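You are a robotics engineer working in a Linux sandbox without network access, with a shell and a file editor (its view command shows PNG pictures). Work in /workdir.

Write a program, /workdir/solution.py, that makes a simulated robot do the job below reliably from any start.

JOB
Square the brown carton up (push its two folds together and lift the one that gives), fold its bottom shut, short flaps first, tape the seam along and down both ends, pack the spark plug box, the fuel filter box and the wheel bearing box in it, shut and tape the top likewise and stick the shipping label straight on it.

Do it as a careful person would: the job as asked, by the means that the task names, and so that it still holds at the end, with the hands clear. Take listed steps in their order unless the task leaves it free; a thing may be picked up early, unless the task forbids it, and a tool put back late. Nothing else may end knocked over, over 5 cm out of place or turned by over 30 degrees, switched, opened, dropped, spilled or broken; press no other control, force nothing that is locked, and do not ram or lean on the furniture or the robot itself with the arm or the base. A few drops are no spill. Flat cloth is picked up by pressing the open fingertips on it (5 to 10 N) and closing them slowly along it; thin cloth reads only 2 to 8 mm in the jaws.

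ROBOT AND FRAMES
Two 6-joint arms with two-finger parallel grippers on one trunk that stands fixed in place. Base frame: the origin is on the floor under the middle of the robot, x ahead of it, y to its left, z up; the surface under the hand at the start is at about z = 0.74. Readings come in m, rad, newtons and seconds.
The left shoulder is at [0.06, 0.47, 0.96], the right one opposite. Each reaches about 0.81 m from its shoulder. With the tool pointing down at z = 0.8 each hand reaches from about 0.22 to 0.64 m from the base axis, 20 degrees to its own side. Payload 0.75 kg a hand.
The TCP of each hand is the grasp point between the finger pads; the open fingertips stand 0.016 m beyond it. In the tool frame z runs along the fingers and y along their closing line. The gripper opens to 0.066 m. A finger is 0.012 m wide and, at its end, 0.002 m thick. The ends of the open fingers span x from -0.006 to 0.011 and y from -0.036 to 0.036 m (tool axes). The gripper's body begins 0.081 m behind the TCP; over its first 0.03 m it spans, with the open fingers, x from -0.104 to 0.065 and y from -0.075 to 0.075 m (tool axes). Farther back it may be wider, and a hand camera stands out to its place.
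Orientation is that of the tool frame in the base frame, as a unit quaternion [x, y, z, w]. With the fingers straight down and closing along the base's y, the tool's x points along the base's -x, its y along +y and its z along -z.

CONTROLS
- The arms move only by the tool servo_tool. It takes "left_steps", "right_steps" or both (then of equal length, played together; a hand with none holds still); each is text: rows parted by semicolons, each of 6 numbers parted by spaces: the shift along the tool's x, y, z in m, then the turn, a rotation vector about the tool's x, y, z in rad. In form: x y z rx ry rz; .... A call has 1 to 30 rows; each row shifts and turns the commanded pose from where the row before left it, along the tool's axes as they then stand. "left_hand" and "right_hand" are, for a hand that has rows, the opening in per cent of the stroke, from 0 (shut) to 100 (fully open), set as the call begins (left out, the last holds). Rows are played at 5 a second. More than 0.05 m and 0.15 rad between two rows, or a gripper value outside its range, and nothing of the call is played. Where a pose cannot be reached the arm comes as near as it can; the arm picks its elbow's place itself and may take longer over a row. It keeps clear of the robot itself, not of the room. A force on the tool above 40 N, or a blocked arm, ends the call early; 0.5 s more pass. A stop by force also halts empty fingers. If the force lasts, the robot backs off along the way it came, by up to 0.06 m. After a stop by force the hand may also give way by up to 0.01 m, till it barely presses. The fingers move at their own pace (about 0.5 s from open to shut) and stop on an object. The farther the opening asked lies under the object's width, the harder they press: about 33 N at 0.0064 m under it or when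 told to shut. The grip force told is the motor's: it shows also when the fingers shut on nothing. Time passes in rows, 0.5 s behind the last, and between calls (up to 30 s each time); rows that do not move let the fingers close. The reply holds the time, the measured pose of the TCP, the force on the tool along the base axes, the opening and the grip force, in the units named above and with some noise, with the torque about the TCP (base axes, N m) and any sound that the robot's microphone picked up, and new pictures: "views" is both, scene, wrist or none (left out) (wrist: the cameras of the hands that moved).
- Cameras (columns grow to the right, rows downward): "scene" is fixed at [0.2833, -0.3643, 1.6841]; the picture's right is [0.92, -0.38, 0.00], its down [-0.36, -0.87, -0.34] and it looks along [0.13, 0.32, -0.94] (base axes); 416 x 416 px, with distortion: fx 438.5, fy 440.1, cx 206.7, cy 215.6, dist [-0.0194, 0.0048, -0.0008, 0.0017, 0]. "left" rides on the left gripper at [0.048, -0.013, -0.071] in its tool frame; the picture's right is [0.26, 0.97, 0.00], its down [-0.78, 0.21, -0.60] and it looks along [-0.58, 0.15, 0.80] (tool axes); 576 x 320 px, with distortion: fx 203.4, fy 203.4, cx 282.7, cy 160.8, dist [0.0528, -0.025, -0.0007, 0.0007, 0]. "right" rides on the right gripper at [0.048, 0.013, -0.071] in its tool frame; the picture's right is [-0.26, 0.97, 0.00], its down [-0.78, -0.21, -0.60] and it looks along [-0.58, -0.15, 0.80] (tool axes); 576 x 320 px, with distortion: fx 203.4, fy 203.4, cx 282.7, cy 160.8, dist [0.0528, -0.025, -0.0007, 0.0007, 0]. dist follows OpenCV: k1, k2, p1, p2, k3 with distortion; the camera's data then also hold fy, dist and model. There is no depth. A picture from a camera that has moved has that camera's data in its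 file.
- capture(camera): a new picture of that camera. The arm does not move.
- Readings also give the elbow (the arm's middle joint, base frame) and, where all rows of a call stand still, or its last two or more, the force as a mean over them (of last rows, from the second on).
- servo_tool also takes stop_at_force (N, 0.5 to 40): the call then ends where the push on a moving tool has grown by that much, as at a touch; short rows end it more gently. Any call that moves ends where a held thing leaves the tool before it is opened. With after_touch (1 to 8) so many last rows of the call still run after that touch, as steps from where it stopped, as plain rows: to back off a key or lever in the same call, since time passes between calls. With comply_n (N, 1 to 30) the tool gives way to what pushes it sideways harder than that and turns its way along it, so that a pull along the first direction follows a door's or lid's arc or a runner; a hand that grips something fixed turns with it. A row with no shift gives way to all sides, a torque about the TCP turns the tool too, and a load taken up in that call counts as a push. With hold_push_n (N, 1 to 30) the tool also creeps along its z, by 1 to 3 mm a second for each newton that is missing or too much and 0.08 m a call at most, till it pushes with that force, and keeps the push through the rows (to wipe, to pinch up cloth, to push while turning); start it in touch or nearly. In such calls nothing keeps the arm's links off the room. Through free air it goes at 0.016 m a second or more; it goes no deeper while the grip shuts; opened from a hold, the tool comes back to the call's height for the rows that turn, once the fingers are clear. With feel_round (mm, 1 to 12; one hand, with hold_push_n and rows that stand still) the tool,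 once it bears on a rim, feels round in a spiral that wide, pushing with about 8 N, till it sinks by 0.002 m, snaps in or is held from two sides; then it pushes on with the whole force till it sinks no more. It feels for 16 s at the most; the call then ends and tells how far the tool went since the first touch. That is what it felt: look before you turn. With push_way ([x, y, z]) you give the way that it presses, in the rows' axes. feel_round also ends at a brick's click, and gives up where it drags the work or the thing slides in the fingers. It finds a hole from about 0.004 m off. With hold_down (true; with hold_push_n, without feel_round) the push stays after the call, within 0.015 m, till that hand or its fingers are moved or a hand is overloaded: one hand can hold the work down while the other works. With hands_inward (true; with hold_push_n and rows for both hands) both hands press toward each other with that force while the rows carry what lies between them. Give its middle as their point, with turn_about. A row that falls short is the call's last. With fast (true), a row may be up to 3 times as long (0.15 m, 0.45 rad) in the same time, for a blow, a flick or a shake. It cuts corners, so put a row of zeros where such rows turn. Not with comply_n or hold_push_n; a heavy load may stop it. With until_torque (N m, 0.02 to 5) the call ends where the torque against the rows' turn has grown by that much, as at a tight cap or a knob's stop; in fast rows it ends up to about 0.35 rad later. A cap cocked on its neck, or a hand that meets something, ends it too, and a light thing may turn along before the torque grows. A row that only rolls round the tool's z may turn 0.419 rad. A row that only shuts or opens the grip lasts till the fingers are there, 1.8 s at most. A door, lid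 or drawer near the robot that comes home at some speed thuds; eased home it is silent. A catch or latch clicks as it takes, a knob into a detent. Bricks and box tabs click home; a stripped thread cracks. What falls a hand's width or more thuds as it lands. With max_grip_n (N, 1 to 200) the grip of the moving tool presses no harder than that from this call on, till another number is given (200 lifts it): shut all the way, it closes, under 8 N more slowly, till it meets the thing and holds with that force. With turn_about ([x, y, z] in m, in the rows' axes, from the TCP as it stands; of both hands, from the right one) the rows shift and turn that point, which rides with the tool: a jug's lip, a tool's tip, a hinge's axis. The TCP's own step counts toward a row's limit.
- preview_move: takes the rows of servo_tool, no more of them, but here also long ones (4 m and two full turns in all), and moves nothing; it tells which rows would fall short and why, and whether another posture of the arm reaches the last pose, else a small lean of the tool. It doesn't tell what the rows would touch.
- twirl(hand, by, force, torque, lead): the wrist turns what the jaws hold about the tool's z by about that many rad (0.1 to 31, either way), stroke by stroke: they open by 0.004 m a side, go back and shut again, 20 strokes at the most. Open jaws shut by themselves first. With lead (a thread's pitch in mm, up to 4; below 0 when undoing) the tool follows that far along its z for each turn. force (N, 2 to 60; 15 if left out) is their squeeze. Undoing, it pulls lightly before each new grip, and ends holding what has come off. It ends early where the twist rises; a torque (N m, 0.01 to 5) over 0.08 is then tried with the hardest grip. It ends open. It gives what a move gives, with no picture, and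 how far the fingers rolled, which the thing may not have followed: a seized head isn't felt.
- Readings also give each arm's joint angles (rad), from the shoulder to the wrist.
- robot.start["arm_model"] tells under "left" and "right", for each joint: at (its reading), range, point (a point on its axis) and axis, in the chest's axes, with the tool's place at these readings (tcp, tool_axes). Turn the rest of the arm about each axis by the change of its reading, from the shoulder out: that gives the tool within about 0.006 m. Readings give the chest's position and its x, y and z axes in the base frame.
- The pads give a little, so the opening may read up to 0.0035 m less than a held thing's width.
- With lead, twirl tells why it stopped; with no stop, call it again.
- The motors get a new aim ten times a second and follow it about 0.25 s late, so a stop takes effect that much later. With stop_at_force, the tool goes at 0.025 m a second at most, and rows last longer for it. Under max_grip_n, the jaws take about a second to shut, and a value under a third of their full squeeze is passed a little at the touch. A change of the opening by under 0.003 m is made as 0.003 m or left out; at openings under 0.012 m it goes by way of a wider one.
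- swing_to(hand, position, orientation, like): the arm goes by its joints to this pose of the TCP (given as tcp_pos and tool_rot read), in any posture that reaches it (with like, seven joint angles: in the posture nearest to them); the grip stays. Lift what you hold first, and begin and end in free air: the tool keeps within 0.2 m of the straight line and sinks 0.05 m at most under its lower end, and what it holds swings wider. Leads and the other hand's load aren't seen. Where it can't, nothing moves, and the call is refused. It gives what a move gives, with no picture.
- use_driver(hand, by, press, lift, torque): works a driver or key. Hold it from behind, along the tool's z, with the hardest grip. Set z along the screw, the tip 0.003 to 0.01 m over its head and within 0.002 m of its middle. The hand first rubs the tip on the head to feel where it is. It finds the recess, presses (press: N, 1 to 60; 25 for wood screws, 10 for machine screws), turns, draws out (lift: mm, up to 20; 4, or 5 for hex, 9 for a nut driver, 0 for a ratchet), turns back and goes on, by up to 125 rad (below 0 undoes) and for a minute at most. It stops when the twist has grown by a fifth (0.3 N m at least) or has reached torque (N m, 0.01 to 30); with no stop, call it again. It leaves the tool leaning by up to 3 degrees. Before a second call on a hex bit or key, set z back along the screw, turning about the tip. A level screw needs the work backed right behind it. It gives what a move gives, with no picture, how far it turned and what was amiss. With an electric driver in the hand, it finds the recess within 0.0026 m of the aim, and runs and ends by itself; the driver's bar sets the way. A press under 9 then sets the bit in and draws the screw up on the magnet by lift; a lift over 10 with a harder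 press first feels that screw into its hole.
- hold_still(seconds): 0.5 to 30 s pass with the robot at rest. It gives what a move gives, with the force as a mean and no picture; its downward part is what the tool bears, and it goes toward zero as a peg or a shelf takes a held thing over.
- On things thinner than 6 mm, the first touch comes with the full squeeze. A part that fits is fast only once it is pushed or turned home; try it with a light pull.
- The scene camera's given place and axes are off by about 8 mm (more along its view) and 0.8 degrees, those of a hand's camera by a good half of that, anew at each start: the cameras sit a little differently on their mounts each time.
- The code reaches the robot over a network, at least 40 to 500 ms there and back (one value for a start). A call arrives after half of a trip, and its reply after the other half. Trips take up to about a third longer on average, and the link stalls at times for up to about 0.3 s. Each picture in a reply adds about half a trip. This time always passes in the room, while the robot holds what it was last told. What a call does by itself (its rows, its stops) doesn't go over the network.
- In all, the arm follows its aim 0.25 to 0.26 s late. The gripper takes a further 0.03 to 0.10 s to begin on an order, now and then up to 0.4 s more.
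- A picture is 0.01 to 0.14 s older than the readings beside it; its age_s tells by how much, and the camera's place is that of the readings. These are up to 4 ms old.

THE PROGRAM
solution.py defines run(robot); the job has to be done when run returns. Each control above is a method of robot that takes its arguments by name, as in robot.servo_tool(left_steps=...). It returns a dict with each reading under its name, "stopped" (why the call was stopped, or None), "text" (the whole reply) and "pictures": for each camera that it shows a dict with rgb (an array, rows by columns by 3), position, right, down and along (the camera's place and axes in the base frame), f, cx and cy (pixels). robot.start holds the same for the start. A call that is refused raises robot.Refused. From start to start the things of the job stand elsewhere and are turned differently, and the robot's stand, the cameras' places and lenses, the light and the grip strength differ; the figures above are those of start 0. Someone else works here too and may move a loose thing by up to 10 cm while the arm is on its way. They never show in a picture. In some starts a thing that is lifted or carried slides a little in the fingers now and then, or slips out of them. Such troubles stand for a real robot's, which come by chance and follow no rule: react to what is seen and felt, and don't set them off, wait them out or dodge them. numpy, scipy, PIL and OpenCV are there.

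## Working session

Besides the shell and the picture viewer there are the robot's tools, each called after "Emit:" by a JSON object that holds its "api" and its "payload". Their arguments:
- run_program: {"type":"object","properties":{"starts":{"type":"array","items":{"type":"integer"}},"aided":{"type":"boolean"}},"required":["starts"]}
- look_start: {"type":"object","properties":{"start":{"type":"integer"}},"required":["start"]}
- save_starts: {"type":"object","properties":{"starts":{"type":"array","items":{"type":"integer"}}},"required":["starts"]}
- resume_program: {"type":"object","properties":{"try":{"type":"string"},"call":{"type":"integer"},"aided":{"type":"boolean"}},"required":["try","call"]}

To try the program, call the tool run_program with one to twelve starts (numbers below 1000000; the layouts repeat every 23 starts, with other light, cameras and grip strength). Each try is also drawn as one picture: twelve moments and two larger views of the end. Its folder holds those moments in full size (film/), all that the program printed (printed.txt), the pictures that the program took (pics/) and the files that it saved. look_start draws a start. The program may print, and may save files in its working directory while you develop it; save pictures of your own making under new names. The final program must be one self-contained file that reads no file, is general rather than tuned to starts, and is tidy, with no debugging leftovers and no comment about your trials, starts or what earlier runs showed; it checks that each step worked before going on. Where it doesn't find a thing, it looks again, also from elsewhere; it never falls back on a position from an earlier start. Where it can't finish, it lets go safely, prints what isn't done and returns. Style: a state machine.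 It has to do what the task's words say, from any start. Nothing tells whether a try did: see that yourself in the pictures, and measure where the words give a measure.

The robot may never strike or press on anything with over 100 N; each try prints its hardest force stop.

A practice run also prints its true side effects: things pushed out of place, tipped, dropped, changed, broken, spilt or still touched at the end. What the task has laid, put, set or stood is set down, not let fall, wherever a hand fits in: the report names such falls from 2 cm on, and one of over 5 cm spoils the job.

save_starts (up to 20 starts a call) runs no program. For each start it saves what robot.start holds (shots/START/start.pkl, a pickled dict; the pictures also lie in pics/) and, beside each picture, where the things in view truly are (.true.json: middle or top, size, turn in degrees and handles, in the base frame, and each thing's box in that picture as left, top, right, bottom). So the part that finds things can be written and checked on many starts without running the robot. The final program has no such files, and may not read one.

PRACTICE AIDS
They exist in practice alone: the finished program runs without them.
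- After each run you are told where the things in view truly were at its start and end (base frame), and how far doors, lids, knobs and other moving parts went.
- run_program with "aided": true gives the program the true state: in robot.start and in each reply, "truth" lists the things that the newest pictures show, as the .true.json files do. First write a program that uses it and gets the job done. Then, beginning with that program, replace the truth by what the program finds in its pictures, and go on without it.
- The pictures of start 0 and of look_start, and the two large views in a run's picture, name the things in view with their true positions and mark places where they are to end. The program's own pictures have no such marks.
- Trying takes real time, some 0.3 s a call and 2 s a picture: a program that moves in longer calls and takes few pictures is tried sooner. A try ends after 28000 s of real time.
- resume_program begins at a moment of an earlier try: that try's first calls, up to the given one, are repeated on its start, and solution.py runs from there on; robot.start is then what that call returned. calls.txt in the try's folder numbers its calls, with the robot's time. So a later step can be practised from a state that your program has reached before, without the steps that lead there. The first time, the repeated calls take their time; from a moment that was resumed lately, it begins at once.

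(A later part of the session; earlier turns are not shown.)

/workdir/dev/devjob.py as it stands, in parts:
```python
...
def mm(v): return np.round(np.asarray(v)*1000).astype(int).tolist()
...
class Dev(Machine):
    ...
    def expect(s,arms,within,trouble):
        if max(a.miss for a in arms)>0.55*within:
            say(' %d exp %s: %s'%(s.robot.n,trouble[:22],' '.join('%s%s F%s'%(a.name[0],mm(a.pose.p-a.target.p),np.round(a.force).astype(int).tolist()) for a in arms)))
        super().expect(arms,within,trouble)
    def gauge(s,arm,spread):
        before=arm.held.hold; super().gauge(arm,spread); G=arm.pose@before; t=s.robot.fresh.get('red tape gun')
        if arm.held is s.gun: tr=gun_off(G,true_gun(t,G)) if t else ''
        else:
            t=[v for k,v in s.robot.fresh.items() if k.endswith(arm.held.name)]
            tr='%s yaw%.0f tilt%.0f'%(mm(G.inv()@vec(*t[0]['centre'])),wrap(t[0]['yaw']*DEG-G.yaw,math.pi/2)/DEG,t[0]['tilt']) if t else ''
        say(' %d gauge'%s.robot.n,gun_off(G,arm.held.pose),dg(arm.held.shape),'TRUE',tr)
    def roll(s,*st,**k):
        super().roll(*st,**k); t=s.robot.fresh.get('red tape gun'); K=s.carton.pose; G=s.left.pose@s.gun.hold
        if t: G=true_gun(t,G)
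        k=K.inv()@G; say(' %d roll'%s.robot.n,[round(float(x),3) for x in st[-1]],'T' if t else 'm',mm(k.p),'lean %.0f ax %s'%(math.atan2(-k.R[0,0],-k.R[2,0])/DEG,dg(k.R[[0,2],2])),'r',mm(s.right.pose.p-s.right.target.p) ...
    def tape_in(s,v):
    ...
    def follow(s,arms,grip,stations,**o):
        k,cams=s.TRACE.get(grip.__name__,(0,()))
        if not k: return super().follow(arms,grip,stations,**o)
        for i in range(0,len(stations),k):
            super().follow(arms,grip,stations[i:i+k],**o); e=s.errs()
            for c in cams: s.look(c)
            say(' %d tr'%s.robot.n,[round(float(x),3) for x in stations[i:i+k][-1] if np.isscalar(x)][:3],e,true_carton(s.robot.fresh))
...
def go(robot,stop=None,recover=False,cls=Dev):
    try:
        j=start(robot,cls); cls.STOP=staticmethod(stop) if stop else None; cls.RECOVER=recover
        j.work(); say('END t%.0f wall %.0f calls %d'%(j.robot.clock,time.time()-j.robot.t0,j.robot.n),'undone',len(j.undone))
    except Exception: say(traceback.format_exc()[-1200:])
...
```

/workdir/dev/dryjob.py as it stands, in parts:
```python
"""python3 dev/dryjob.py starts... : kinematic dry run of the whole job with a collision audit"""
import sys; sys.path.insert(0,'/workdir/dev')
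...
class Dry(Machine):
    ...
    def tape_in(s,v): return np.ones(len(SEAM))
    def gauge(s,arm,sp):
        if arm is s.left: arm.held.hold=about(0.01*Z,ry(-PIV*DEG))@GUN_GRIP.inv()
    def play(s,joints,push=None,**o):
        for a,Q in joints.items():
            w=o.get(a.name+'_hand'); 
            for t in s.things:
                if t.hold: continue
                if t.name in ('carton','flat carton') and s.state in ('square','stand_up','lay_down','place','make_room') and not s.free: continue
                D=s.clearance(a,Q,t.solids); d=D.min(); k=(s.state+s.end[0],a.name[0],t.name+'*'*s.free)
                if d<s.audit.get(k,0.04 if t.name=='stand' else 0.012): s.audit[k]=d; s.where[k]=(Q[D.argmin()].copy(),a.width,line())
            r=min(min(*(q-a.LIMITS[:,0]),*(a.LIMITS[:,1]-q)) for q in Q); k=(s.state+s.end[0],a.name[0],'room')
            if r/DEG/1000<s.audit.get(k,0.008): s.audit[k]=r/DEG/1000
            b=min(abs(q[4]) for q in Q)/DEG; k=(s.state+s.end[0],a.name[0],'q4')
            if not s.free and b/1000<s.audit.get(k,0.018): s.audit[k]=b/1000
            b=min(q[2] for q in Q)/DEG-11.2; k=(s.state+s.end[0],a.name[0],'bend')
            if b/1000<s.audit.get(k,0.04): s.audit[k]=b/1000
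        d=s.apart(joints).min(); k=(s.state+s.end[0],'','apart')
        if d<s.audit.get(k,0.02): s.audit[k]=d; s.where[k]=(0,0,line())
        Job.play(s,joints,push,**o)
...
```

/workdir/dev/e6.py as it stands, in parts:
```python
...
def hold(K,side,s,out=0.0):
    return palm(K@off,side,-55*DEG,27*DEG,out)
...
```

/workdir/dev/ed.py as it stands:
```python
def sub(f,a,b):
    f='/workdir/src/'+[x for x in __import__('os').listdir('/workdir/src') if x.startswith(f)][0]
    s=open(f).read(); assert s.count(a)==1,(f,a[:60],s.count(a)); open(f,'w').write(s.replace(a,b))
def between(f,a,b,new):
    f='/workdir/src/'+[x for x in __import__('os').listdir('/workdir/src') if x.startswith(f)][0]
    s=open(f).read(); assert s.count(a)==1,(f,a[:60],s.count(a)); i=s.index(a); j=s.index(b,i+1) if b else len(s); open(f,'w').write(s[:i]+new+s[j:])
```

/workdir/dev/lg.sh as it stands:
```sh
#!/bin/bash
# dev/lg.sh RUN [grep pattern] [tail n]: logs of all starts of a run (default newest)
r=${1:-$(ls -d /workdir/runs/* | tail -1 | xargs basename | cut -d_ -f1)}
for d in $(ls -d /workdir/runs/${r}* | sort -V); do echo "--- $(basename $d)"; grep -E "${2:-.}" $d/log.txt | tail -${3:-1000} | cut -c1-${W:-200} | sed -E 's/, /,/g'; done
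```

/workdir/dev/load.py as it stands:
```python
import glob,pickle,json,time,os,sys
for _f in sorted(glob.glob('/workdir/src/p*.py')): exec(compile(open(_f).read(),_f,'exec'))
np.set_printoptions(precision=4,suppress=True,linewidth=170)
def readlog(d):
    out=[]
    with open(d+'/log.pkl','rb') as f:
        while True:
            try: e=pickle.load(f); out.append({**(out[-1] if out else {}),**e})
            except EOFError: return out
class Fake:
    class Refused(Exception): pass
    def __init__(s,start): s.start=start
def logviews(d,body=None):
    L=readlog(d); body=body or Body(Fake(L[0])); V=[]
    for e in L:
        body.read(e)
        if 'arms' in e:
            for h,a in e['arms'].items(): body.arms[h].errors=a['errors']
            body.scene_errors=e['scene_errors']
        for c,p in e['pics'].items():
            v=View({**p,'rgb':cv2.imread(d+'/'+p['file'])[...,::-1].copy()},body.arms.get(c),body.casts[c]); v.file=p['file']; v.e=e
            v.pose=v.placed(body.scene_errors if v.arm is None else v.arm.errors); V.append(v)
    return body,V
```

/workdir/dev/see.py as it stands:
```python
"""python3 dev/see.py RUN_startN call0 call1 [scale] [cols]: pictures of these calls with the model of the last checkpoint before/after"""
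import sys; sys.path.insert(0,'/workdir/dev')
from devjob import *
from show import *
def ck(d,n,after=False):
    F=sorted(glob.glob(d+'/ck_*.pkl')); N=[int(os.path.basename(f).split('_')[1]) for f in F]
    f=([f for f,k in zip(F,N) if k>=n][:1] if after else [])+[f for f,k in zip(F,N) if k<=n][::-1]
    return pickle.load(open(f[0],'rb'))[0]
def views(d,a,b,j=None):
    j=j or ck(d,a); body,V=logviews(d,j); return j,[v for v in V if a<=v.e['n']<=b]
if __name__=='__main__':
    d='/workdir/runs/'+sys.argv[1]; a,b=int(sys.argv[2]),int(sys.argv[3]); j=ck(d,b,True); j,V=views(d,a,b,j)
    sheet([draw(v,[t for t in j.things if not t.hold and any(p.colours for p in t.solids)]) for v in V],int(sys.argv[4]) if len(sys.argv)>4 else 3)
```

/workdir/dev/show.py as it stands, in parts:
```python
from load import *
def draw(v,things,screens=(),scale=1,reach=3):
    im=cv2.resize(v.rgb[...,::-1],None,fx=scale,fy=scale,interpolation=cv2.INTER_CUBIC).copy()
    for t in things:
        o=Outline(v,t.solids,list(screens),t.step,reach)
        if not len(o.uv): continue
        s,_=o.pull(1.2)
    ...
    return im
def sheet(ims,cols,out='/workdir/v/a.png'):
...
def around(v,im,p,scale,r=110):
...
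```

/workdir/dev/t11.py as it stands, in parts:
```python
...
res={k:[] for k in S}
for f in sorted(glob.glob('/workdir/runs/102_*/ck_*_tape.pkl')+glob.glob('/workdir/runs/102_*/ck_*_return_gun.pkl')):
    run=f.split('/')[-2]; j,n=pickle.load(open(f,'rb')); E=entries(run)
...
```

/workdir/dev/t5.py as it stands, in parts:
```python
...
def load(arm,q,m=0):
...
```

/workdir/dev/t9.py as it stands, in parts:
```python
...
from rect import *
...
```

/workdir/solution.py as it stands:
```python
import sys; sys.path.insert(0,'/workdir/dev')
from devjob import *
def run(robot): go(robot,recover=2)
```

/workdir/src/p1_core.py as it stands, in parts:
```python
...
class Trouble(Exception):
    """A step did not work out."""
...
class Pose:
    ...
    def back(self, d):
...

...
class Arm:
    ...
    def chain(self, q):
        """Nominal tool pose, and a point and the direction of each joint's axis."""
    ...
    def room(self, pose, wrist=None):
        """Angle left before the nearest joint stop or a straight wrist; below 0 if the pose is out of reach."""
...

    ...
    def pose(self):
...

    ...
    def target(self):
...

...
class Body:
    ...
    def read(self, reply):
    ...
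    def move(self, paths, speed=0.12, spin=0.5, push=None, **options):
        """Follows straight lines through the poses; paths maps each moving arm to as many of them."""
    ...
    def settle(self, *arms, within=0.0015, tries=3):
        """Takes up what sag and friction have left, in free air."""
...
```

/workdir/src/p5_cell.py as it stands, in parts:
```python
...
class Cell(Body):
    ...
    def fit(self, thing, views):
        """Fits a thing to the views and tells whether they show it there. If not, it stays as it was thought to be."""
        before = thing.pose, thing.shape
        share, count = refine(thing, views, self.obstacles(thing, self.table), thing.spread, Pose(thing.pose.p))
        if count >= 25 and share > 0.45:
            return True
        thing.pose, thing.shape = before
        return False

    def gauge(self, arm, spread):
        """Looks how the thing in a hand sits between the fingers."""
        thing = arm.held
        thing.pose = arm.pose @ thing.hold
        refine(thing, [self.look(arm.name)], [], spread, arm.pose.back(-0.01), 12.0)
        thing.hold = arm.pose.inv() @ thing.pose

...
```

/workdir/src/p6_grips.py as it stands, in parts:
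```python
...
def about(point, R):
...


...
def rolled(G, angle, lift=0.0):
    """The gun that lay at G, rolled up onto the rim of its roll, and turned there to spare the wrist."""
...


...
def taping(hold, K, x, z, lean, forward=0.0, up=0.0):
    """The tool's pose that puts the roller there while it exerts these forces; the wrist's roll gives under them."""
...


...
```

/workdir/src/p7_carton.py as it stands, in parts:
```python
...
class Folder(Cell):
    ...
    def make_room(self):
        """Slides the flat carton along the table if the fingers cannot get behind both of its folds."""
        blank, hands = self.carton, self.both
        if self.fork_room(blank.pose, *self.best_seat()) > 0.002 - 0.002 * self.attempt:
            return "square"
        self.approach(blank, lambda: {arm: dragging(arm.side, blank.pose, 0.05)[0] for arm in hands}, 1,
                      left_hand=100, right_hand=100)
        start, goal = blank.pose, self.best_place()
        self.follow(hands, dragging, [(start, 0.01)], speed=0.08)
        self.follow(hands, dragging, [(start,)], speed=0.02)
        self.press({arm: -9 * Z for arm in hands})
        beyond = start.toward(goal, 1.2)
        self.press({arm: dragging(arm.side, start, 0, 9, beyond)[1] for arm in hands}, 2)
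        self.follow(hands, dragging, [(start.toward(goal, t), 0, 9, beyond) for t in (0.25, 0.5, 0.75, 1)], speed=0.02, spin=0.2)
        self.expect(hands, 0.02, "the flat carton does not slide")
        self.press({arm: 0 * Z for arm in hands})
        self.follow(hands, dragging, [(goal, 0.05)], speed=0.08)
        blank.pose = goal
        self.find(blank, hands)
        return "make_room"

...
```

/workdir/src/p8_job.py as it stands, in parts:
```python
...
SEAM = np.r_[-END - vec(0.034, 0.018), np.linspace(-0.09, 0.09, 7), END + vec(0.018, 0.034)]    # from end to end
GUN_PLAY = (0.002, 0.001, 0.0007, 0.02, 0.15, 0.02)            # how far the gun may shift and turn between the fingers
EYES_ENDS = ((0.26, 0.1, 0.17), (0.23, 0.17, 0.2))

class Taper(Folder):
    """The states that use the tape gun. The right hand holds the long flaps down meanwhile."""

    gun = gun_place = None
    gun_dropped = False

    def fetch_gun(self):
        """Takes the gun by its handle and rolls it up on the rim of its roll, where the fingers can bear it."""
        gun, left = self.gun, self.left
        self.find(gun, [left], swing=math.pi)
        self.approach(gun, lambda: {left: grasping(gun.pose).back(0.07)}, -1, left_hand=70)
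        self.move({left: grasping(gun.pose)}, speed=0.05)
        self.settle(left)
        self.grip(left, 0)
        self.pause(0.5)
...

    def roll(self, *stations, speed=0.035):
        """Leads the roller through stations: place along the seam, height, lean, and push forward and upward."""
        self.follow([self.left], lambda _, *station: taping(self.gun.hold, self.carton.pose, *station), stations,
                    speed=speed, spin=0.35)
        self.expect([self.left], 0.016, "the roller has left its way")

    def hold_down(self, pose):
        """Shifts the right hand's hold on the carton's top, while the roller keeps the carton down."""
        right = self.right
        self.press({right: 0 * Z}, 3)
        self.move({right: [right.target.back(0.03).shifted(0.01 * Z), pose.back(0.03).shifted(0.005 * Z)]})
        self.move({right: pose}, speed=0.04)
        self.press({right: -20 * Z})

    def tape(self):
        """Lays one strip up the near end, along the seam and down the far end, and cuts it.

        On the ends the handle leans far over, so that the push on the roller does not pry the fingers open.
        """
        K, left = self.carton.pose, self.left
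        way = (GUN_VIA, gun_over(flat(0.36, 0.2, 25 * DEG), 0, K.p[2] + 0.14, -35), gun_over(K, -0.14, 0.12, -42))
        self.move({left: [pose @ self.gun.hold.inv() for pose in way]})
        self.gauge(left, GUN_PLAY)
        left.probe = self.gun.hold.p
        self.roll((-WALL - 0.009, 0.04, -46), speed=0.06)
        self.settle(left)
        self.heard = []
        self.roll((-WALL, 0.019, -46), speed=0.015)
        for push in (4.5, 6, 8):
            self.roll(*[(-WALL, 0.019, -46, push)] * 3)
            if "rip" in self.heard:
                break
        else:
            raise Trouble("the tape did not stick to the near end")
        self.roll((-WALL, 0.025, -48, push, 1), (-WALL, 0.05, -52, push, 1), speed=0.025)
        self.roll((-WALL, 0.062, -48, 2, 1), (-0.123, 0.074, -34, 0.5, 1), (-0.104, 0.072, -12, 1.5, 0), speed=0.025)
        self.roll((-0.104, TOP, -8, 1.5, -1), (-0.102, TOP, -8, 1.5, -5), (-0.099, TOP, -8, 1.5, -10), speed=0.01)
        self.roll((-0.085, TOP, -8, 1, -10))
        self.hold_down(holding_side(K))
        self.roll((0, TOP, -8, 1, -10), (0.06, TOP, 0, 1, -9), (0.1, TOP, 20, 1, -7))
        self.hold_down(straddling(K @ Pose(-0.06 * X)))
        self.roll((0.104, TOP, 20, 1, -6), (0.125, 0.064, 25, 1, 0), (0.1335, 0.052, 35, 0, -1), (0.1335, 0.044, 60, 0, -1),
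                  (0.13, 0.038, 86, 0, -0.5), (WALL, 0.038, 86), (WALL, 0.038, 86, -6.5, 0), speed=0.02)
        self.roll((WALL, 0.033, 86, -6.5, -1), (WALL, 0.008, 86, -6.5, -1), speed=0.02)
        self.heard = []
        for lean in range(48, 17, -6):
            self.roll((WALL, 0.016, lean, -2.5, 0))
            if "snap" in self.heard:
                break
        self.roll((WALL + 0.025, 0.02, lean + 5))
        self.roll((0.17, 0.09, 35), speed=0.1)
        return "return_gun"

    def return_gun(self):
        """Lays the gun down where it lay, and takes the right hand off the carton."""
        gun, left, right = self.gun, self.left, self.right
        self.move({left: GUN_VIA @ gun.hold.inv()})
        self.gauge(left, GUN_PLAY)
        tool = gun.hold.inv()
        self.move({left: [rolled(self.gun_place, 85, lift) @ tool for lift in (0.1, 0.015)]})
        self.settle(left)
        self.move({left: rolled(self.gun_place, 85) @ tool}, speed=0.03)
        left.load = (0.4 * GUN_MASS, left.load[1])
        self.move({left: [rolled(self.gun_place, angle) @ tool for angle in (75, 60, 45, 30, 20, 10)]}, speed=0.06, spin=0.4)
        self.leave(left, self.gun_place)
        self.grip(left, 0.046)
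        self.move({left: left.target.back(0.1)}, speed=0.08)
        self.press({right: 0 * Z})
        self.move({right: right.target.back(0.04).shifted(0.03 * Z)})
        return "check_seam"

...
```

```bash
cd /workdir/dev; python3 - <<'E'
from ed import *
sub('p7','> 0.002 - 0.002 * self.attempt','> 0.0045 - 0.0025 * self.attempt')
E
python3 t10.py; echo; python3 t9.py 102_start12 217 218 250 | cut -c1-150
```

```text
12 b g17 w21.9 N:5/0.8 z14 N6:7/1.5 z10 N6:10/1.9 z38 T:-3/0.5 z66 F:-8/1.9 z15 F:-9/2.3 z-26 C:-11/2.4 z-0
12 b g20 w22.2 N:6/0.8 z13 N:9/1.5 z39 T:-1/-0.4 z66 F:-5/0.7 z26 F:-5/0.7 z-14 C:-7/1.3 z4
12 t g20 w21.8 N:4/0.6 z19 N:6/1.2 z50 T:1/0.0 z65 F:-2/0.6 z38 F:-4/0.8 z-1 C:-8/1.9 z10
14 b g27 w21.7 N:5/0.7 z2 N:7/1.9 z31 T:-4/0.7 z67 F:-1/0.0 z30 F:-7/1.5 z-12 C:-10/2.2 z-1
14 b g27 w21.7 N:2/0.3 z18 N:5/1.1 z44 T:-1/0.0 z66 F:-3/0.3 z36 F:-5/0.7 z-4 C:-9/1.9 z6
16 b g24 w21.8 N:3/0.3 z14 N:5/0.9 z45 T:-1/0.0 z65 F:-2/0.2 z40 F:-3/0.3 z4 C:-8/1.4 z7
16 t g28 w21.8 N:2/0.2 z17 N:4/0.7 z45 T:-1/0.0 z65 F:-1/0.0 z41 F:-1/0.0 z13 C:-6/1.2 z12
17 b g28 w21.6 N:2/0.2 z21 N:3/0.5 z59 T:0/0.0 z66 F:-1/0.5 z44 F:-2/0.2 z9 C:-7/1.6 z11
17 t g28 w21.6 N:1/0.2 z19 N:3/0.5 z58 T:1/0.0 z64 F:-0/0.0 z39 F:-1/0.0 z11 C:-4/0.8 z15
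19 b g33 w21.7 N:1/0.0 z18 N:4/0.5 z46 T:0/0.0 z65 F:1/0.0 z39 F:-1/0.0 z12 C:-4/0.7 z13
2 b g27 w21.6 N:3/0.6 z18 N:5/1.0 z42 T:-1/0.0 z67 F:-5/1.0 z35 F:-6/1.2 z-5 C:-9/2.0 z7
2 t g27 w21.6 N:2/0.2 z24 N:4/1.0 z48 T:-1/0.0 z65 F:-2/0.2 z40 F:-3/0.4 z6 C:-7/1.6 z10
20 b g27 w21.8 N:2/0.1 z21 N:4/0.6 z48 T:-0/0.0 z65 F:-2/0.1 z37 F:-4/0.6 z-0 C:-7/1.3 z7
20 t g33 w21.8 N:2/0.0 z18 N:3/0.5 z53 T:-1/0.0 z65 F:-1/0.0 z43 F:-1/0.0 z10 C:-6/1.2 z11
7 b g33 w21.7 N:1/0.0 z19 N:3/0.3 z58 T:-0/0.0 z66 F:-0/0.0 z39 F:-1/0.0 z9 C:-4/0.6 z16
7 t g33 w21.7 N:1/0.0 z18 N:3/0.3 z56 T:-0/0.0 z65 F:-1/0.0 z42 F:-1/0.0 z12 C:-4/0.6 z14
-1.0-0.1: 0.6+-0.6 n255; 0.1-0.5: 2.1+-0.6 n18; 0.5-1.0: 4.1+-0.9 n48; 1.0-1.5: 6.9+-0.8 n39; 1.5-2.0: 8.0+-0.9 n36; 2.0-2.5: 10.3+-0.4 n13; 2.5-4.0: nan+-nan n0; 
218 w21.9 g17 hold [0, -2, 0] [1, 3, 1] rol [-89, 117] -39 push [0.0, 0.0] dq5 9.6 e [57, 39, 3] 
219 w21.9 g17 hold [1, -2, 1] [1, 4, 1] rol [-139, 115] -41 push [0.0, 0.0] dq5 -0.1 e [2, 1, -3] 
221 w21.9 g16 hold [2, -1, 0] [1, 3, 1] rol [-131, 38] -47 push [0.0, 0.0] dq5 -0.3 e [2, 1, -4] 
222 w21.9 g16 hold [1, -2, 0] [0, 3, 1] rol [-133, 43] -47 push [0.0, 0.0] dq5 -0.0 e [-1, 0, 0] 
223 w21.9 g16 hold [1, -3, 0] [1, 4, 1] rol [-125, 21] -47 push [0.0, 0.0] dq5 0.4 e [-2, 1, -1] 
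224 w22.7 g18 hold [1, -2, 0] [0, 3, 5] rol [-126, 14] -45 push [4.5, 0.0] dq5 -0.7 e [1, 0, -2] 
225 w23.4 g20 hold [3, -2, 0] [-1, 3, 7] rol [-125, 10] -44 push [6.0, 0.0] dq5 -0.8 e [3, -1, -3] ['rip']
226 w23.8 g20 hold [3, -3, 0] [0, 3, 10] rol [-126, 38] -47 push [6.0, 1.0] dq5 -1.5 e [4, -4, 1] 
227 w22.1 g17 hold [3, -2, 0] [0, 3, 2] rol [-100, 70] -20 push [1.5, 0.0] dq5 -8.0 e [-21, -2, -12] 
228 w21.8 g16 hold [4, -1, 1] [1, 3, 2] rol [-96, 71] -14 push [1.5, 0.0] dq5 -1.0 e [1, -2, -1] 
229 w22.2 g17 hold [4, -1, 0] [-1, 3, -2] rol [-87, 66] -12 push [1.5, -10.0] dq5 -1.2 e [0, 1, 0] ['snap, rip']
230 w22.4 g17 hold [2, -1, 1] [-1, 3, -3] rol [-72, 66] -13 push [1.0, -10.0] dq5 -1.2 e [-2, 0, -3] ['rip']
235 w22.6 g18 hold [2, 0, 1] [-2, 3, -4] rol [91, 66] -2 push [1.0, -7.0] dq5 -37.2 e [-83, 1, 1] ['rip, rip, rip, rip, rip']
236 w21.8 g17 hold [1, 0, 1] [0, 3, 1] rol [105, 66] 18 push [1.0, -7.0] dq5 -1.0 e [-2, 1, 2] ['rip']
241 w21.8 g16 hold [1, 1, 0] [0, 2, 0] rol [132, 42] 41 push [-6.5, 0.0] dq5 -34.6 e [-81, 1, 122] 
242 w21.9 g17 hold [2, 2, 0] [0, 2, -1] rol [128, 31] 73 push [-6.5, 0.0] dq5 -8.9 e [-11, 2, 31] 
243 w23.8 g20 hold [1, 3, 1] [0, 1, -8] rol [128, 15] 77 push [-6.5, 0.0] dq5 -0.7 e [-7, -1, 0] ['rip']
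244 w24.2 g20 hold [1, 2, 1] [0, 2, -9] rol [127, -26] 75 push [-6.5, -1.0] dq5 -1.1 e [-10, -2, -4] 
245 w24.3 g20 hold [0, 2, 0] [0, 2, -11] rol [142, 0] 39 push [-2.5, 0.0] dq5 1.2 e [-8, -2, -3] 
246 w24.3 g20 hold [0, 2, 1] [0, 1, -10] rol [144, 4] 33 push [-2.5, 0.0] dq5 1.9 e [-6, -1, -1] 
247 w24.3 g19 hold [0, 1, 1] [-1, 1, -10] rol [146, 6] 27 push [-2.5, 0.0] dq5 2.3 e [-5, -2, -2] 
248 w24.3 g20 hold [0, 1, 0] [0, 1, -10] rol [145, 8] 22 push [-2.5, 0.0] dq5 2.1 e [-7, -2, -2] 
249 w24.3 g20 hold [0, 1, 1] [-2, 2, -11] rol [147, 11] 15 push [-2.5, 0.0] dq5 1.7 e [-7, -2, -2] 
250 w24.3 g20 hold [-1, 0, 1] [0, 2, -11] rol [149, 13] 9 push [-2.5, 0.0] dq5 2.0 e [-6, -1, -4] /workdir/dev/t10.py:19: RuntimeWarning: Mean of empty slice.
  m=(r[:,0]>a)&(r[:,0]<=b); print('%.1f-%.1f: %.1f+-%.1f n%d'%(a,b,abs(r[m,1]).mean(),abs(r[m,1]).std(),m.sum()),end='; ')
numpy/_core/_methods.py:144: RuntimeWarning: invalid value encountered in scalar divide
  ret = ret.dtype.type(ret / rcount)
numpy/_core/_methods.py:222: RuntimeWarning: Degrees of freedom <= 0 for slice
  ret = _var(a, axis=axis, dtype=dtype, out=out, ddof=ddof,
numpy/_core/_methods.py:180: RuntimeWarning: invalid value encountered in divide
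  arrmean = um.true_divide(arrmean, div, out=arrmean,
numpy/_core/_methods.py:214: RuntimeWarning: invalid value encountered in scalar divide
  ret = ret.dtype.type(ret / rcount)
```

```bash
cd /workdir/dev; python3 - <<'E'
from ed import *
sub('p8','GUN_PLAY = (0.002, 0.001, 0.0007, 0.02, 0.15, 0.02)  ','GUN_PLAY = (0.008, 0.001, 0.0005, 0.01, 0.1, 0.02)   ')
sub('p8','''    gun = gun_place = None
''','''    gun = gun_place = handle_width = None
''')
between('p8','    def roll(self','    def hold_down','''    def roll(self, *stations, speed=0.035):
        """Leads the roller through stations: place along the seam, height, lean, and push forward and upward.

        A push on an end wall pries the fingers open a little, and lets the roller sink in proportion.
        """
        sunk = 16 * np.clip(self.left.width - self.handle_width, 0, 0.003)

        def grip(_, x, z, lean, *push):
            return taping(self.gun.hold, self.carton.pose, x, z + sunk * abs(sin(lean - 10)) * (abs(x) > END), lean, *push)

        self.follow([self.left], grip, stations, speed=speed, spin=0.35)
        self.expect([self.left], 0.016, "the roller has left its way")

''')
between('p8','        self.gauge(left, GUN_PLAY)\n        left.probe','        self.roll((-0.104, TOP, -8, 1.5, -1)','''        self.gauge(left, GUN_PLAY, 20.0)
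        left.probe, self.handle_width = self.gun.hold.p, left.width
        self.roll((-WALL - 0.009, 0.04, -50), speed=0.06)
        self.settle(left)
        self.heard = []
        self.roll((-WALL, 0.024, -50), speed=0.015)
        for push in (4.5, 6, 8):
            self.roll(*[(-WALL, 0.024, -50, push)] * 3)
            if "rip" in self.heard:
                break
        else:
            raise Trouble("the tape did not stick to the near end")
        for z, lean, force in ((0.034, -52, push), (0.045, -54, push), (0.052, -52, 2)):
            self.roll((-WALL, z, lean, force, 1), speed=0.02)
        self.roll((-WALL, 0.062, -48, 2, 1), (-0.123, 0.074, -34, 0.5, 1), (-0.104, 0.072, -12, 1.5, 0), speed=0.025)
''')
sub('p8','''        self.roll((WALL, 0.033, 86, -6.5, -1), (WALL, 0.008, 86, -6.5, -1), speed=0.02)
''','''        for z in (0.028, 0.018, 0.008):
            self.roll((WALL, z, 86, -6.5, -1), speed=0.02)
''')
sub('p8','self.roll((WALL, 0.016, lean, -2.5, 0))','self.roll((WALL, 0.012, lean, -2.5, 0))')
sub('p8','''        self.gauge(left, GUN_PLAY)
        tool''','''        self.gauge(left, GUN_PLAY, 20.0)
        tool''')
sub('p8','''        self.move({left: [rolled(self.gun_place, angle) @ tool for angle in (75, 60, 45, 30, 20, 10)]}, speed=0.06, spin=0.4)
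''','''        poses = [rolled(self.gun_place, angle) @ tool for angle in (75, 60, 45, 30, 22, 18, 15, 12, 10)]
        self.move({left: [pose for pose in poses if left.room(pose) > 0.01]}, speed=0.06, spin=0.4)
''')
sub('p5','def gauge(self, arm, spread):','def gauge(self, arm, spread, blur=12.0):')
sub('p5','arm.pose.back(-0.01), 12.0)','arm.pose.back(-0.01), blur)')
sub('p5','if count >= 25 and share > 0.45:','if share > 0.45 and share * count > 11:')
s=open('devjob.py').read()
s=s.replace("def gauge(s,arm,spread):\n        before=arm.held.hold; super().gauge(arm,spread)","def gauge(s,arm,*spread):\n        before=arm.held.hold; super().gauge(arm,*spread)")
s=s.replace("'r',mm(s.right.pose.p-s.right.target.p))","'r',mm(s.right.pose.p-s.right.target.p),'dw%.1f'%((s.left.width-s.handle_width)*1000))")
open('devjob.py','w').write(s)
s=open('dryjob.py').read().replace("def gauge(s,arm,sp):","def gauge(s,arm,*sp):").replace("0.04 if t.name=='stand'","0.025 if t.name=='stand'"); open('dryjob.py','w').write(s)
E
cd ..; F='^(tape|return)|TROUBLE'
(python3 dev/dryjob.py 6 4 | grep -E "$F" > v/d1.txt) & (PIV=8 python3 dev/dryjob.py 15 18 | grep -E "$F" > v/d2.txt); wait; cat v/d1.txt v/d2.txt | cut -c1-220; cat dev/f7.py dev/use.sh; ls runs/102_start12/ck* runs/102_start14/ck*tape* | xargs -n1 basename | tr '\n' ' '
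```

```text
tapeb l:q4 9(6); :apart 14(4@85); l:stand 25(6@74)
return_gunb l:board 6(6@113); l:tape gu -5(6@115); l:room 7(4)
tapet l:stand 6(4@76); :apart 14(4@85)
return_gunt l:board 6(6@113); l:tape gu -5(6@115); l:room 7(4)
tapeb l:q4 11(15); :apart 14(18@85); l:stand 25(18@74)
return_gunb l:board 6(15@113); l:tape gu -5(18@115); l:room 2(18)
tapet l:stand 9(18@76); :apart 14(18@85); r:bend 40(18)
return_gunt l:board 6(15@113); l:tape gu -5(18@115); l:room 2(18)
from devjob import *
def run(robot): go(robot,recover=2)
#!/bin/bash
printf "import sys; sys.path.insert(0,'/workdir/dev')\n" > /workdir/solution.py; cat /workdir/dev/$1.py >> /workdir/solution.py; date
ck_044_make_room.pkl ck_044_square.pkl ck_071_stand_up.pkl ck_091_place.pkl ck_091_splay.pkl ck_113_fold_short.pkl ck_113_place.pkl ck_132_fold_long.pkl ck_160_place.pkl ck_178_fold_long.pkl ck_178_place.pkl ck_200_fetch_gun.pkl ck_217_tape.pkl ck_252_return_gun.pkl ck_262_check_seam.pkl ck_279_find_carton.pkl ck_284_fold_long.pkl ck_284_place.pkl ck_304_fetch_gun.pkl ck_323_tape.pkl ck_357_return_gun.pkl ck_367_check_seam.pkl ck_376_lay_down.pkl ck_398_stand_up.pkl ck_398_turn_to_top.pkl ck_418_place.pkl ck_418_splay.pkl ck_437_fetch_box.pkl ck_437_place.pkl ck_452_pack.pkl ck_472_fetch_box.pkl ck_472_place.pkl ck_486_pack.pkl ck_503_fetch_box.pkl ck_503_place.pkl ck_516_pack.pkl ck_531_fold_short.pkl ck_531_place.pkl ck_553_fold_long.pkl ck_581_place.pkl ck_599_fold_long.pkl ck_599_place.pkl ck_621_fetch_gun.pkl ck_637_tape.pkl ck_673_return_gun.pkl ck_683_check_seam.pkl ck_688_fetch_label.pkl ck_704_stick_label.pkl ck_720_press_label.pkl ck_754_finish.pkl ck_index.txt ck_170_tape.pkl ck_289_tape.pkl 
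```

```bash
cd /workdir/dev; python3 - <<'E'
from ed import *
sub('p8','0.04, -50), speed','0.04, -47), speed')
sub('p8','self.roll((-WALL, 0.024, -50), speed','self.roll((-WALL, 0.024, -47), speed')
sub('p8','[(-WALL, 0.024, -50, push)]','[(-WALL, 0.024, -47, push)]')
sub('p8','((0.034, -52, push), (0.045, -54, push), (0.052, -52, 2))','((0.034, -49, push), (0.045, -51, push), (0.052, -51, 2))')
E
cat > f11.py <<'E'
from devjob import *
def run(robot): go(robot,stop=lambda s:s.state in ('lay_down','fetch_label'))
E
cd ..; dev/use.sh f11
```

```text
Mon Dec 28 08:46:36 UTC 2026
```

Emit:
{"api": "resume_program", "payload": {"try": "102_start12", "call": 217, "aided": true}}

```text
start 12: the program ran to its end; ended at 349 s after 14 calls; force stops 0; side effects: pk gun is still touched; pk carton back bottom is still touched; pk carton front bottom is still touched; picture: runs/103_start12/film.png
truly, at the start (base frame, m): spark plug box middle [0.286, -0.316, 0.759], turned -88.0 degrees; brown carton inside top [0.367, 0.108, 0.818], turned -84.0 degrees; fuel filter box middle [0.362, -0.338, 0.763], turned -88.0 degrees; wheel bearing box middle [0.363, -0.228, 0.758], turned -88.0 degrees; shipping label middle [0.491, -0.299, 0.821], turned -88.0 degrees; brown carton left bottom flap middle [0.324, 0.139, 0.748], turned to 0.0 degrees (shut 90.0, open 0.0); brown carton front bottom flap middle [0.323, 0.103, 0.742], turned to 0.0 degrees (shut 90.0, open 0.0); label feeder middle [0.517, -0.298, 0.783], turned -88.0 degrees; brown carton left wall middle [0.408, 0.147, 0.748], turned to 2.0 degrees (shut 90.0, open 0.0); spares board middle [0.41, -0.281, 0.743], turned -88.0 degrees; brown carton back bottom flap middle [0.339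, -0.046, 0.751], turned to 0.0 degrees (shut 90.0, open 0.0); brown carton left top flap middle [0.493, 0.156, 0.748], turned to 0.0 degrees (shut 90.0, open 0.0); brown carton back wall middle [0.427, -0.037, 0.751], turned to 178.0 degrees (shut 90.0, open 0.0); brown carton front top flap middle [0.5, 0.122, 0.742], turned to 0.0 degrees (shut 90.0, open 0.0); brown carton right bottom flap middle [0.346, -0.08, 0.744], turned to -0.0 degrees (shut 90.0, open 0.0); brown carton back top flap middle [0.516, -0.028, 0.751], turned to 0.0 degrees (shut 90.0, open 0.0)
truly, at the end (base frame, m): brown carton middle [0.338, 0.102, 0.866], turned -146.0 degrees; brown carton inside top [0.381, 0.038, 0.911], turned -146.0 degrees; fuel filter box middle [0.362, -0.338, 0.763], turned -88.0 degrees; wheel bearing box middle [0.363, -0.228, 0.758], turned -88.0 degrees; shipping label middle [0.491, -0.299, 0.821], turned -88.0 degrees; brown carton back bottom flap middle [0.398, 0.003, 0.917], turned to 90.3 degrees (shut 90.0, open 0.0); brown carton front bottom flap middle [0.36, 0.07, 0.917], turned to 90.3 degrees (shut 90.0, open 0.0); brown carton left bottom flap middle [0.439, 0.079, 0.913], turned to 90.0 degrees (shut 90.0, open 0.0); red tape gun middle [0.169, -0.112, 0.97], turned 37.0 degrees; brown carton right bottom flap middle [0.319, -0.006, 0.913], turned to 90.0 degrees (shut 90.0, open 0.0); brown carton back wall middle [0.42, -0.029, 0.866], turned to 92.5 degrees (shut 90.0, open 0.0); brown carton right wall middle [0.287, -0.027, 0.866], turned to 87.5 degrees (shut 90.0, open 0.0); brown carton back top flap middle [0.419, -0.027, 0.778], turned to 2.3 degrees (shut 90.0, open 0.0); brown carton right top flap middle [0.287, -0.027, 0.782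], turned to 0.0 degrees (shut 90.0, open 0.0); carton leaflet middle [0.733, -0.087, 0.873], turned -95.0 degrees; spares board middle [0.41, -0.281, 0.743], turned -88.0 degrees
truly, parts that move: brown carton left bottom flap turns from 90 (shut) to 0 (open) degrees: 0 at the start, 0 to 153.3 on the way, 90 at the end; brown carton front bottom flap turns from 90 (shut) to 0 (open) degrees: 0 at the start, -44.3 to 90.3 on the way, 90.3 at the end; brown carton left wall turns from 90 (shut) to 0 (open) degrees: 2 at the start, 2 to 135 on the way, 87.5 at the end; brown carton back bottom flap turns from 90 (shut) to 0 (open) degrees: 0 at the start, -42.5 to 90.3 on the way, 90.3 at the end; brown carton left top flap turns from 90 (shut) to 0 (open) degrees: 0 at the start, 0 to 0 on the way, 0 at the end; brown carton back wall turns from 90 (shut) to 0 (open) degrees: 178 at the start, 45 to 178 on the way, 92.5 at the end; brown carton front top flap turns from 90 (shut) to 0 (open) degrees: 0 at the start, -1.1 to 1.3 on the way, -0.4 at the end; brown carton right bottom flap turns from 90 (shut) to 0 (open) degrees: -0 at the start, -0 to 152.3 on the way, 90 at the end
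In tape: the tape did not stick to the near end.
Not done: shut and tape its bottom; pack the spark plug box; pack the fuel filter box; pack the wheel bearing box; shut and tape its top; stick the label straight on it.
```

```bash
cd /workdir; dev/lg.sh 103 "." | cut -c1-160; python3 - <<'E'
import sys; sys.path.insert(0,'/workdir/dev')
from see import *
for run in sorted(glob.glob('/workdir/runs/102_*'))+sorted(glob.glob('/workdir/runs/103_*')):
    L=open(run+'/log.txt').read().split('== tape ')[1:]
    for t in L:
        ls=[l for l in t.splitlines() if ('roll [-0.125' in l or 'heard' in l)][:8]
        o=[]
        for l in ls:
            if 'heard' in l: o.append(l.split('heard:')[1]); break
            a=l.split('roll')[1]; o.append(a.split(']')[0].split(',')[-1]+'N'+a.split(']')[1].replace(' T ','').replace(' ','')+']'+a.split('lean')[1].split('ax')[0]+a.split('ax')[1].split(']')[0].replace(' ','')+']')
        print(run[-7:],' '.join(o[1:]))
E
```

```text
--- 103_start12
RESUMED (np.float64(0.0),'102_start12','ck_217_tape.pkl')
== tape bottom call 217 t328
 220 gauge [1,4,4] [-0.1,-1.2,1.1] [] TRUE [2,3,6] [0.7,-1.2,1.1]
 221 roll [-0.134,0.04,-47.0] T [-131,6,38] lean -47 ax [0,1] r [-2,0,-2] dw0.0
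 225 roll [-0.125,0.024,-47.0] T [-126,3,23] lean -47 ax [0,0] r [-2,0,-2] dw0.0
 226 roll [-0.125,0.024,-47.0,4.5] T [-125,3,18] lean -46 ax [0,0] r [-2,0,-2] dw0.8
 227 roll [-0.125,0.024,-47.0,6.0] T [-126,6,19] lean -42 ax [-2,0] r [-2,0,-2] dw1.8
 228 exp the roller has left it: l[11,3,-1] F[-4,-4,-11]
 228 roll [-0.125,0.024,-47.0,8.0] T [-126,4,29] lean -41 ax [-2,0] r [-2,0,-2] dw2.4
TROUBLE tape bottom call 228 the tape did not stick to the near end ['p8_job.py",line 80,in tape']
TRUE [379,36,866] h34.6 s2.6 Bb90 Fb90 Lb90 Rb90
END t348 wall 33 calls 231 undone 6
start12  4.5N[-126,3,14] -45 [0,0]  rip
start12  rip
start12  rip
start14  rip
start14  rip
start16  rip
start16  rip
start17  rip
start17  rip
start19  rip
_start2  rip
_start2  rip
start20  rip
start20  rip
_start7  rip
_start7  rip
start12  4.5N[-125,3,18] -46 [0,0]  6.0N[-126,6,19] -42 [-2,0]  8.0N[-126,4,29] -41 [-2,0]
```

```bash
cd /workdir; cat dev/t6.py; cat dev/rect.py | head -12; python3 dev/t9.py 103_start12 217 221 228 2>&1 | cut -c1-150
```

```text
"""t6.py RUN a b: wall force from waist and roll torque, roller pose by model"""
import sys; sys.path.insert(0,'/workdir/dev')
from devjob import *
from see import ck
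def report(run,a,b):
    d='/workdir/runs/'+run; L=readlog(d); j=ck(d,b+12,True); j0=ck(d,a); K=j0.carton.pose; arm=j.left
    F=[f for f in sorted(glob.glob(d+'/ck_*return_gun*')) if int(os.path.basename(f).split('_')[1])>=a]
    hold=(pickle.load(open(F[0],'rb'))[0] if F else j0).gun.hold
    for e in L:
        if not a<=e['n']<=b or e['call']=='capture': continue
        j.read(e); tool,pts,axes=arm.chain(arm.q); f=arm.force; t=vec(*e['left_wrist_torque'])
        tau=((np.cross(tool.p-pts,f)+t)*axes).sum(1); G=tool@hold
        tau-=(np.cross(G@GUN_CENTRE-pts,-9.81*GUN_MASS*Z)*axes).sum(1)
        J=(np.cross(G.p-pts,K.R[:,0])*axes).sum(1); k=K.inv()@arm.pose@hold; g=K.inv()@arm.fk(e['arms']['left']['goal'])@hold
        ln=lambda k:math.atan2(-k.R[0,0],-k.R[2,0])/DEG
        print(e['n'],'goal',mm(g.p),'%.0f'%ln(g),'is',mm(k.p),'%.1f'%ln(k),'push %.1f'%(e['arms']['left']['push']@K.R[:,0]),'F0 %.1f F3 %.1f F5 %.1f'%tuple(-tau[[0,3,5]]/J[[0,3,5]]),'J',np.round(J,2),'w%.1f'%(arm.width*1000),[l[7:] for l in e['text'].split('\n') if l.startswith('heard')])
if __name__=='__main__':
    a=sys.argv[1:]
    for i in range(0,len(a),3): print(a[i]); report(a[i],int(a[i+1]),int(a[i+2]))
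"""rect.py RUN_startN ckfile call... : rectified near wall | top | far wall per picture -> v/a.png"""
import sys; sys.path.insert(0,'/workdir/dev')
from devjob import *
def entries(run):
    out={}
    with open('/workdir/runs/%s/log.pkl'%run,'rb') as f:
        while True:
            try: e=pickle.load(f); out[e['n']]=e
            except EOFError: return out
def view_of(j,run,e):
    (c,p),=e['pics'].items(); p=dict(p); p['rgb']=cv2.imread('/workdir/runs/%s/%s'%(run,p['file']))[...,::-1]
    j.read(e); v=View(p,j.arms.get(c),j.casts[c]); v.pose=v.placed(j.scene_errors if v.arm is None else v.arm.errors); return v
221 w21.9 g16 hold [2, -3, 0] [0, 3, 1] rol [-131, 38] -47 push [0.0, 0.0] dq5 -0.3 e [1, 2, -5] 
222 w21.9 g17 hold [1, -3, 0] [0, 3, 1] rol [-134, 43] -47 push [0.0, 0.0] dq5 -0.3 e [-1, -1, 1] 
223 w21.9 g17 hold [2, -2, 0] [0, 3, 2] rol [-134, 42] -46 push [0.0, 0.0] dq5 0.4 e [1, -1, 2] 
224 w21.9 g16 hold [1, -2, 0] [0, 3, 1] rol [-133, 43] -47 push [0.0, 0.0] dq5 0.1 e [1, 0, 1] 
225 w21.9 g17 hold [1, -2, 0] [0, 3, 1] rol [-126, 23] -47 push [0.0, 0.0] dq5 1.0 e [-1, 2, -2] 
226 w22.7 g18 hold [2, -2, 0] [0, 3, 5] rol [-125, 18] -46 push [4.5, 0.0] dq5 -0.2 e [2, 0, -4] 
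227 w23.7 g20 hold [3, -1, 0] [-1, 3, 9] rol [-126, 19] -42 push [6.0, 0.0] dq5 -0.8 e [8, -2, -3] 
228 w24.3 g20 hold [4, -1, 0] [0, 3, 11] rol [-126, 29] -41 push [8.0, 0.0] dq5 -0.9 e [10, -4, -1] 
```

```bash
cd /workdir; python3 - <<'E'
import sys; sys.path.insert(0,'/workdir/dev')
from see import *
def wall(d,j,E,c):
    e=E[c]; j.read(e); arm=j.left; K=j.carton.pose; tool,pts,axes=arm.chain(arm.q); f=arm.force; t=vec(*e['left_wrist_torque'])
    tau=((np.cross(tool.p-pts,f)+t)*axes).sum(1); G=tool@j.gun.hold
    tau-=(np.cross(G@GUN_CENTRE-pts,-9.81*GUN_MASS*Z)*axes).sum(1); J=(np.cross(G.p-pts,K.R[:,0])*axes).sum(1)
    return -tau[[0,3,5]]/J[[0,3,5]],J
for f in sorted(glob.glob('/workdir/runs/10[23]_*/ck_*_tape.pkl')):
    d=os.path.dirname(f); j,n=pickle.load(open(f,'rb')); E={e['n']:e for e in readlog(d)}; o=[]
    for c in range(n+4,n+14):
        if c not in E or 'left_steps' not in E[c]['kw']: continue
        p=E[c]['arms']['left']['push']@j.carton.pose.R[:,0]; rip='rip' in E[c]['text']
        if p>4 or (p==0 and c+1 in E and E[c+1]['arms']['left']['push'].any()):
            F,J=wall(d,j,E,c); o.append('p%.1f F%.1f/%.1f/%.1f g%.0f%s'%(p,*F,E[c]['left_gripper_force'],' RIP'*rip))
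        if rip: break
    print(d[-11:],j.end[0],' | '.join(o))
print(J.round(2))
E
```

```text
102_start12 b 
102_start12 b 
102_start12 t 
102_start14 b 
102_start14 b 
102_start16 b 
102_start16 t 
102_start17 b 
102_start17 t 
102_start19 b 
/102_start2 b 
/102_start2 t 
102_start20 b 
102_start20 t 
/102_start7 b 
/102_start7 t 
103_start12 b Traceback (most recent call last):
  File "<stdin>", line 17, in <module>
NameError: name 'J' is not defined. Did you mean: 'j'?
```

```bash
cd /workdir; cat > dev/t15.py <<'E'
import sys; sys.path.insert(0,'/workdir/dev')
from see import *
def wall(d,j,E,c):
    e=E[c]; j.read(e); arm=j.left; K=j.carton.pose; tool,pts,axes=arm.chain(arm.q); f=arm.force; t=vec(*e['left_wrist_torque'])
    tau=((np.cross(tool.p-pts,f)+t)*axes).sum(1); G=tool@j.gun.hold
    tau-=(np.cross(G@GUN_CENTRE-pts,-9.81*GUN_MASS*Z)*axes).sum(1); J=(np.cross(G.p-pts,K.R[:,0])*axes).sum(1)
    return -tau[[0,3,5]]/J[[0,3,5]],J
for f in sorted(glob.glob('/workdir/runs/%s_*/ck_*_tape.pkl'%sys.argv[1])):
    d=os.path.dirname(f); j,n=pickle.load(open(f,'rb')); E={e['n']:e for e in readlog(d)}; o=[]
    for c in range(n+4,n+14):
        if c not in E or 'left_steps' not in E[c]['kw']: continue
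        p=E[c]['arms']['left']['push']@j.carton.pose.R[:,0]; rip='heard: rip' in E[c]['text']
        if p>4 or (p==0 and c+1 in E and E[c+1]['arms']['left']['push'].any()):
            F,J=wall(d,j,E,c); o.append('p%.1f F%.1f/%.1f g%.0f%s'%(p,F[0],F[2],E[c]['left_gripper_force'],' RIP'*rip))
        if rip: break
    print(d[-11:],j.end[0],' | '.join(o))
print(J.round(2))
E
python3 dev/t15.py '10[23]'
```

```text
102_start12 b p0.0 F1.6/1.6 g16 | p4.5 F3.5/3.5 g18 | p6.0 F4.8/4.6 g20 RIP
102_start12 b p0.0 F1.0/0.6 g20 | p4.5 F6.4/3.9 g20 RIP
102_start12 t p0.0 F1.7/0.9 g19 | p4.5 F4.5/3.8 g21 RIP
102_start14 b p0.0 F4.1/2.9 g27 | p4.5 F5.9/6.2 g27 RIP
102_start14 b p0.0 F2.9/1.1 g27 | p4.5 F6.6/5.9 g28 RIP
102_start16 b p0.0 F2.6/1.2 g23 | p4.5 F6.4/4.2 g24 RIP
102_start16 t p0.0 F1.9/1.6 g28 | p4.5 F6.5/6.1 g28 RIP
102_start17 b p0.0 F0.9/0.5 g28 | p4.5 F4.6/6.2 g28 RIP
102_start17 t p0.0 F0.8/0.4 g28 | p4.5 F4.3/5.7 g28 RIP
102_start19 b p0.0 F2.9/1.8 g33 | p4.5 F8.2/7.2 g32 RIP
/102_start2 b p0.0 F1.5/1.4 g27 | p4.5 F5.2/4.6 g27 RIP
/102_start2 t p0.0 F2.4/1.0 g27 | p4.5 F6.0/5.4 g27 RIP
102_start20 b p0.0 F0.8/0.5 g28 | p4.5 F6.1/5.4 g28 RIP
102_start20 t p0.0 F-0.0/0.6 g33 | p4.5 F5.8/5.7 g33 RIP
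/102_start7 b p0.0 F1.4/0.7 g33 | p4.5 F6.7/6.5 g33 RIP
/102_start7 t p0.0 F2.6/0.6 g33 | p4.5 F4.2/6.3 g33 RIP
103_start12 b p0.0 F1.5/1.5 g17 | p4.5 F5.1/3.7 g18 | p6.0 F4.4/4.6 g20 | p8.0 F4.6/4.3 g20
[-0.54  0.03  0.18  0.04 -0.16 -0.1 ]
```

```bash
cd /workdir/dev; python3 - <<'E'
from ed import *
sub('p8','''    gun_dropped = False
''','''    gun_dropped = False
    pried = 0.0                                   # how far a push on the roller has turned the handle between the fingers
''')
between('p8','    def roll(self','    def hold_down','''    def roll(self, *stations, speed=0.035, pry=0):
        """Leads the roller through stations: place along the seam, height, lean, and push forward and upward.

        If the push pries the fingers one way (1) or the other (-1), their opening tells by how much.
        """
        left, hold = self.left, self.gun.hold @ about(GUN_GRIP.p, rz(self.pried))
        self.follow([left], lambda _, *station: taping(hold, self.carton.pose, *station), stations, speed=speed, spin=0.35)
        self.expect([left], 0.016, "the roller has left its way")
        if pry:
            self.pried = pry * np.interp(left.width - self.handle_width, (0, 0.003), (0, 14 * DEG))

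''')
between('p8','        left.probe, self.handle_width','        self.roll((-0.085, TOP','''        left.probe, self.handle_width, self.pried = self.gun.hold.p, left.width, 0.0
        lean = NEAR_LEAN[self.end]
        self.roll((-WALL - 0.009, 0.04, lean), speed=0.06)
        self.settle(left)
        self.heard = []
        self.roll((-WALL, 0.024, lean), speed=0.015)
        for tries, push in enumerate((4.5, 5.5, 6.5, 8)):
            self.roll(*[(-WALL, 0.024 + 0.003 * tries, lean - tries, push)] * 3, pry=1)
            if "rip" in self.heard:
                break
        else:
            raise Trouble("the tape did not stick to the near end")
        for z, steeper, force in ((0.035, 3, push), (0.045, 6, push), (0.052, 5, 2)):
            self.roll((-WALL, z, lean - steeper, force, 1), speed=0.02, pry=1)
        self.roll((-WALL, 0.062, -48, 2, 1), (-0.123, 0.073, -34, 0.5, 1), speed=0.025, pry=1)
        self.roll((-0.106, 0.072, -12, 1.5, 0), speed=0.025)
        self.pried = 0.0
        self.roll((-0.104, TOP, -8, 1.5, -1), (-0.102, TOP, -8, 1.5, -5), (-0.099, TOP, -8, 1.5, -10), speed=0.01)
''')
sub('p8','(WALL, 0.038, 86, -6.5, 0), speed=0.02)','(WALL, 0.038, 86, -6.5, 0), speed=0.02, pry=-1)')
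sub('p8','self.roll((WALL, z, 86, -6.5, -1), speed=0.02)','self.roll((WALL, z, 86, -6.5, -1), speed=0.02, pry=-1)')
sub('p8','self.roll((WALL, 0.012, lean, -2.5, 0))','self.roll((WALL, 0.015, lean, -2.5, 0))')
sub('p8','EYES_ENDS =','NEAR_LEAN = {"bottom": -52, "top": -47}                        # as steep as the robot\'s stand allows\nEYES_ENDS =')
E
cd ..; F='^(tape|return)|TROUBLE'
(python3 dev/dryjob.py 6 4 | grep -E "$F" > v/d1.txt) & (PIV=8 python3 dev/dryjob.py 15 18 | grep -E "$F" > v/d2.txt); wait; cat v/d1.txt v/d2.txt | cut -c1-220
```

```text
tapeb l:q4 9(6); :apart 14(4@88); l:stand 21(6@75)
return_gunb l:board 6(6@116); l:tape gu -5(6@118); l:room 7(4)
tapet l:stand 16(4@77); :apart 14(4@88)
return_gunt l:board 6(6@116); l:tape gu -5(6@118); l:room 7(4)
tapeb l:q4 11(15); :apart 14(18@88); l:stand 21(18@75)
return_gunb l:board 6(15@116); l:tape gu -5(18@118); l:room 2(18)
tapet l:stand 19(15@77); :apart 14(18@88); r:bend 40(18)
return_gunt l:board 6(15@116); l:tape gu -5(18@118); l:room 2(18)
```

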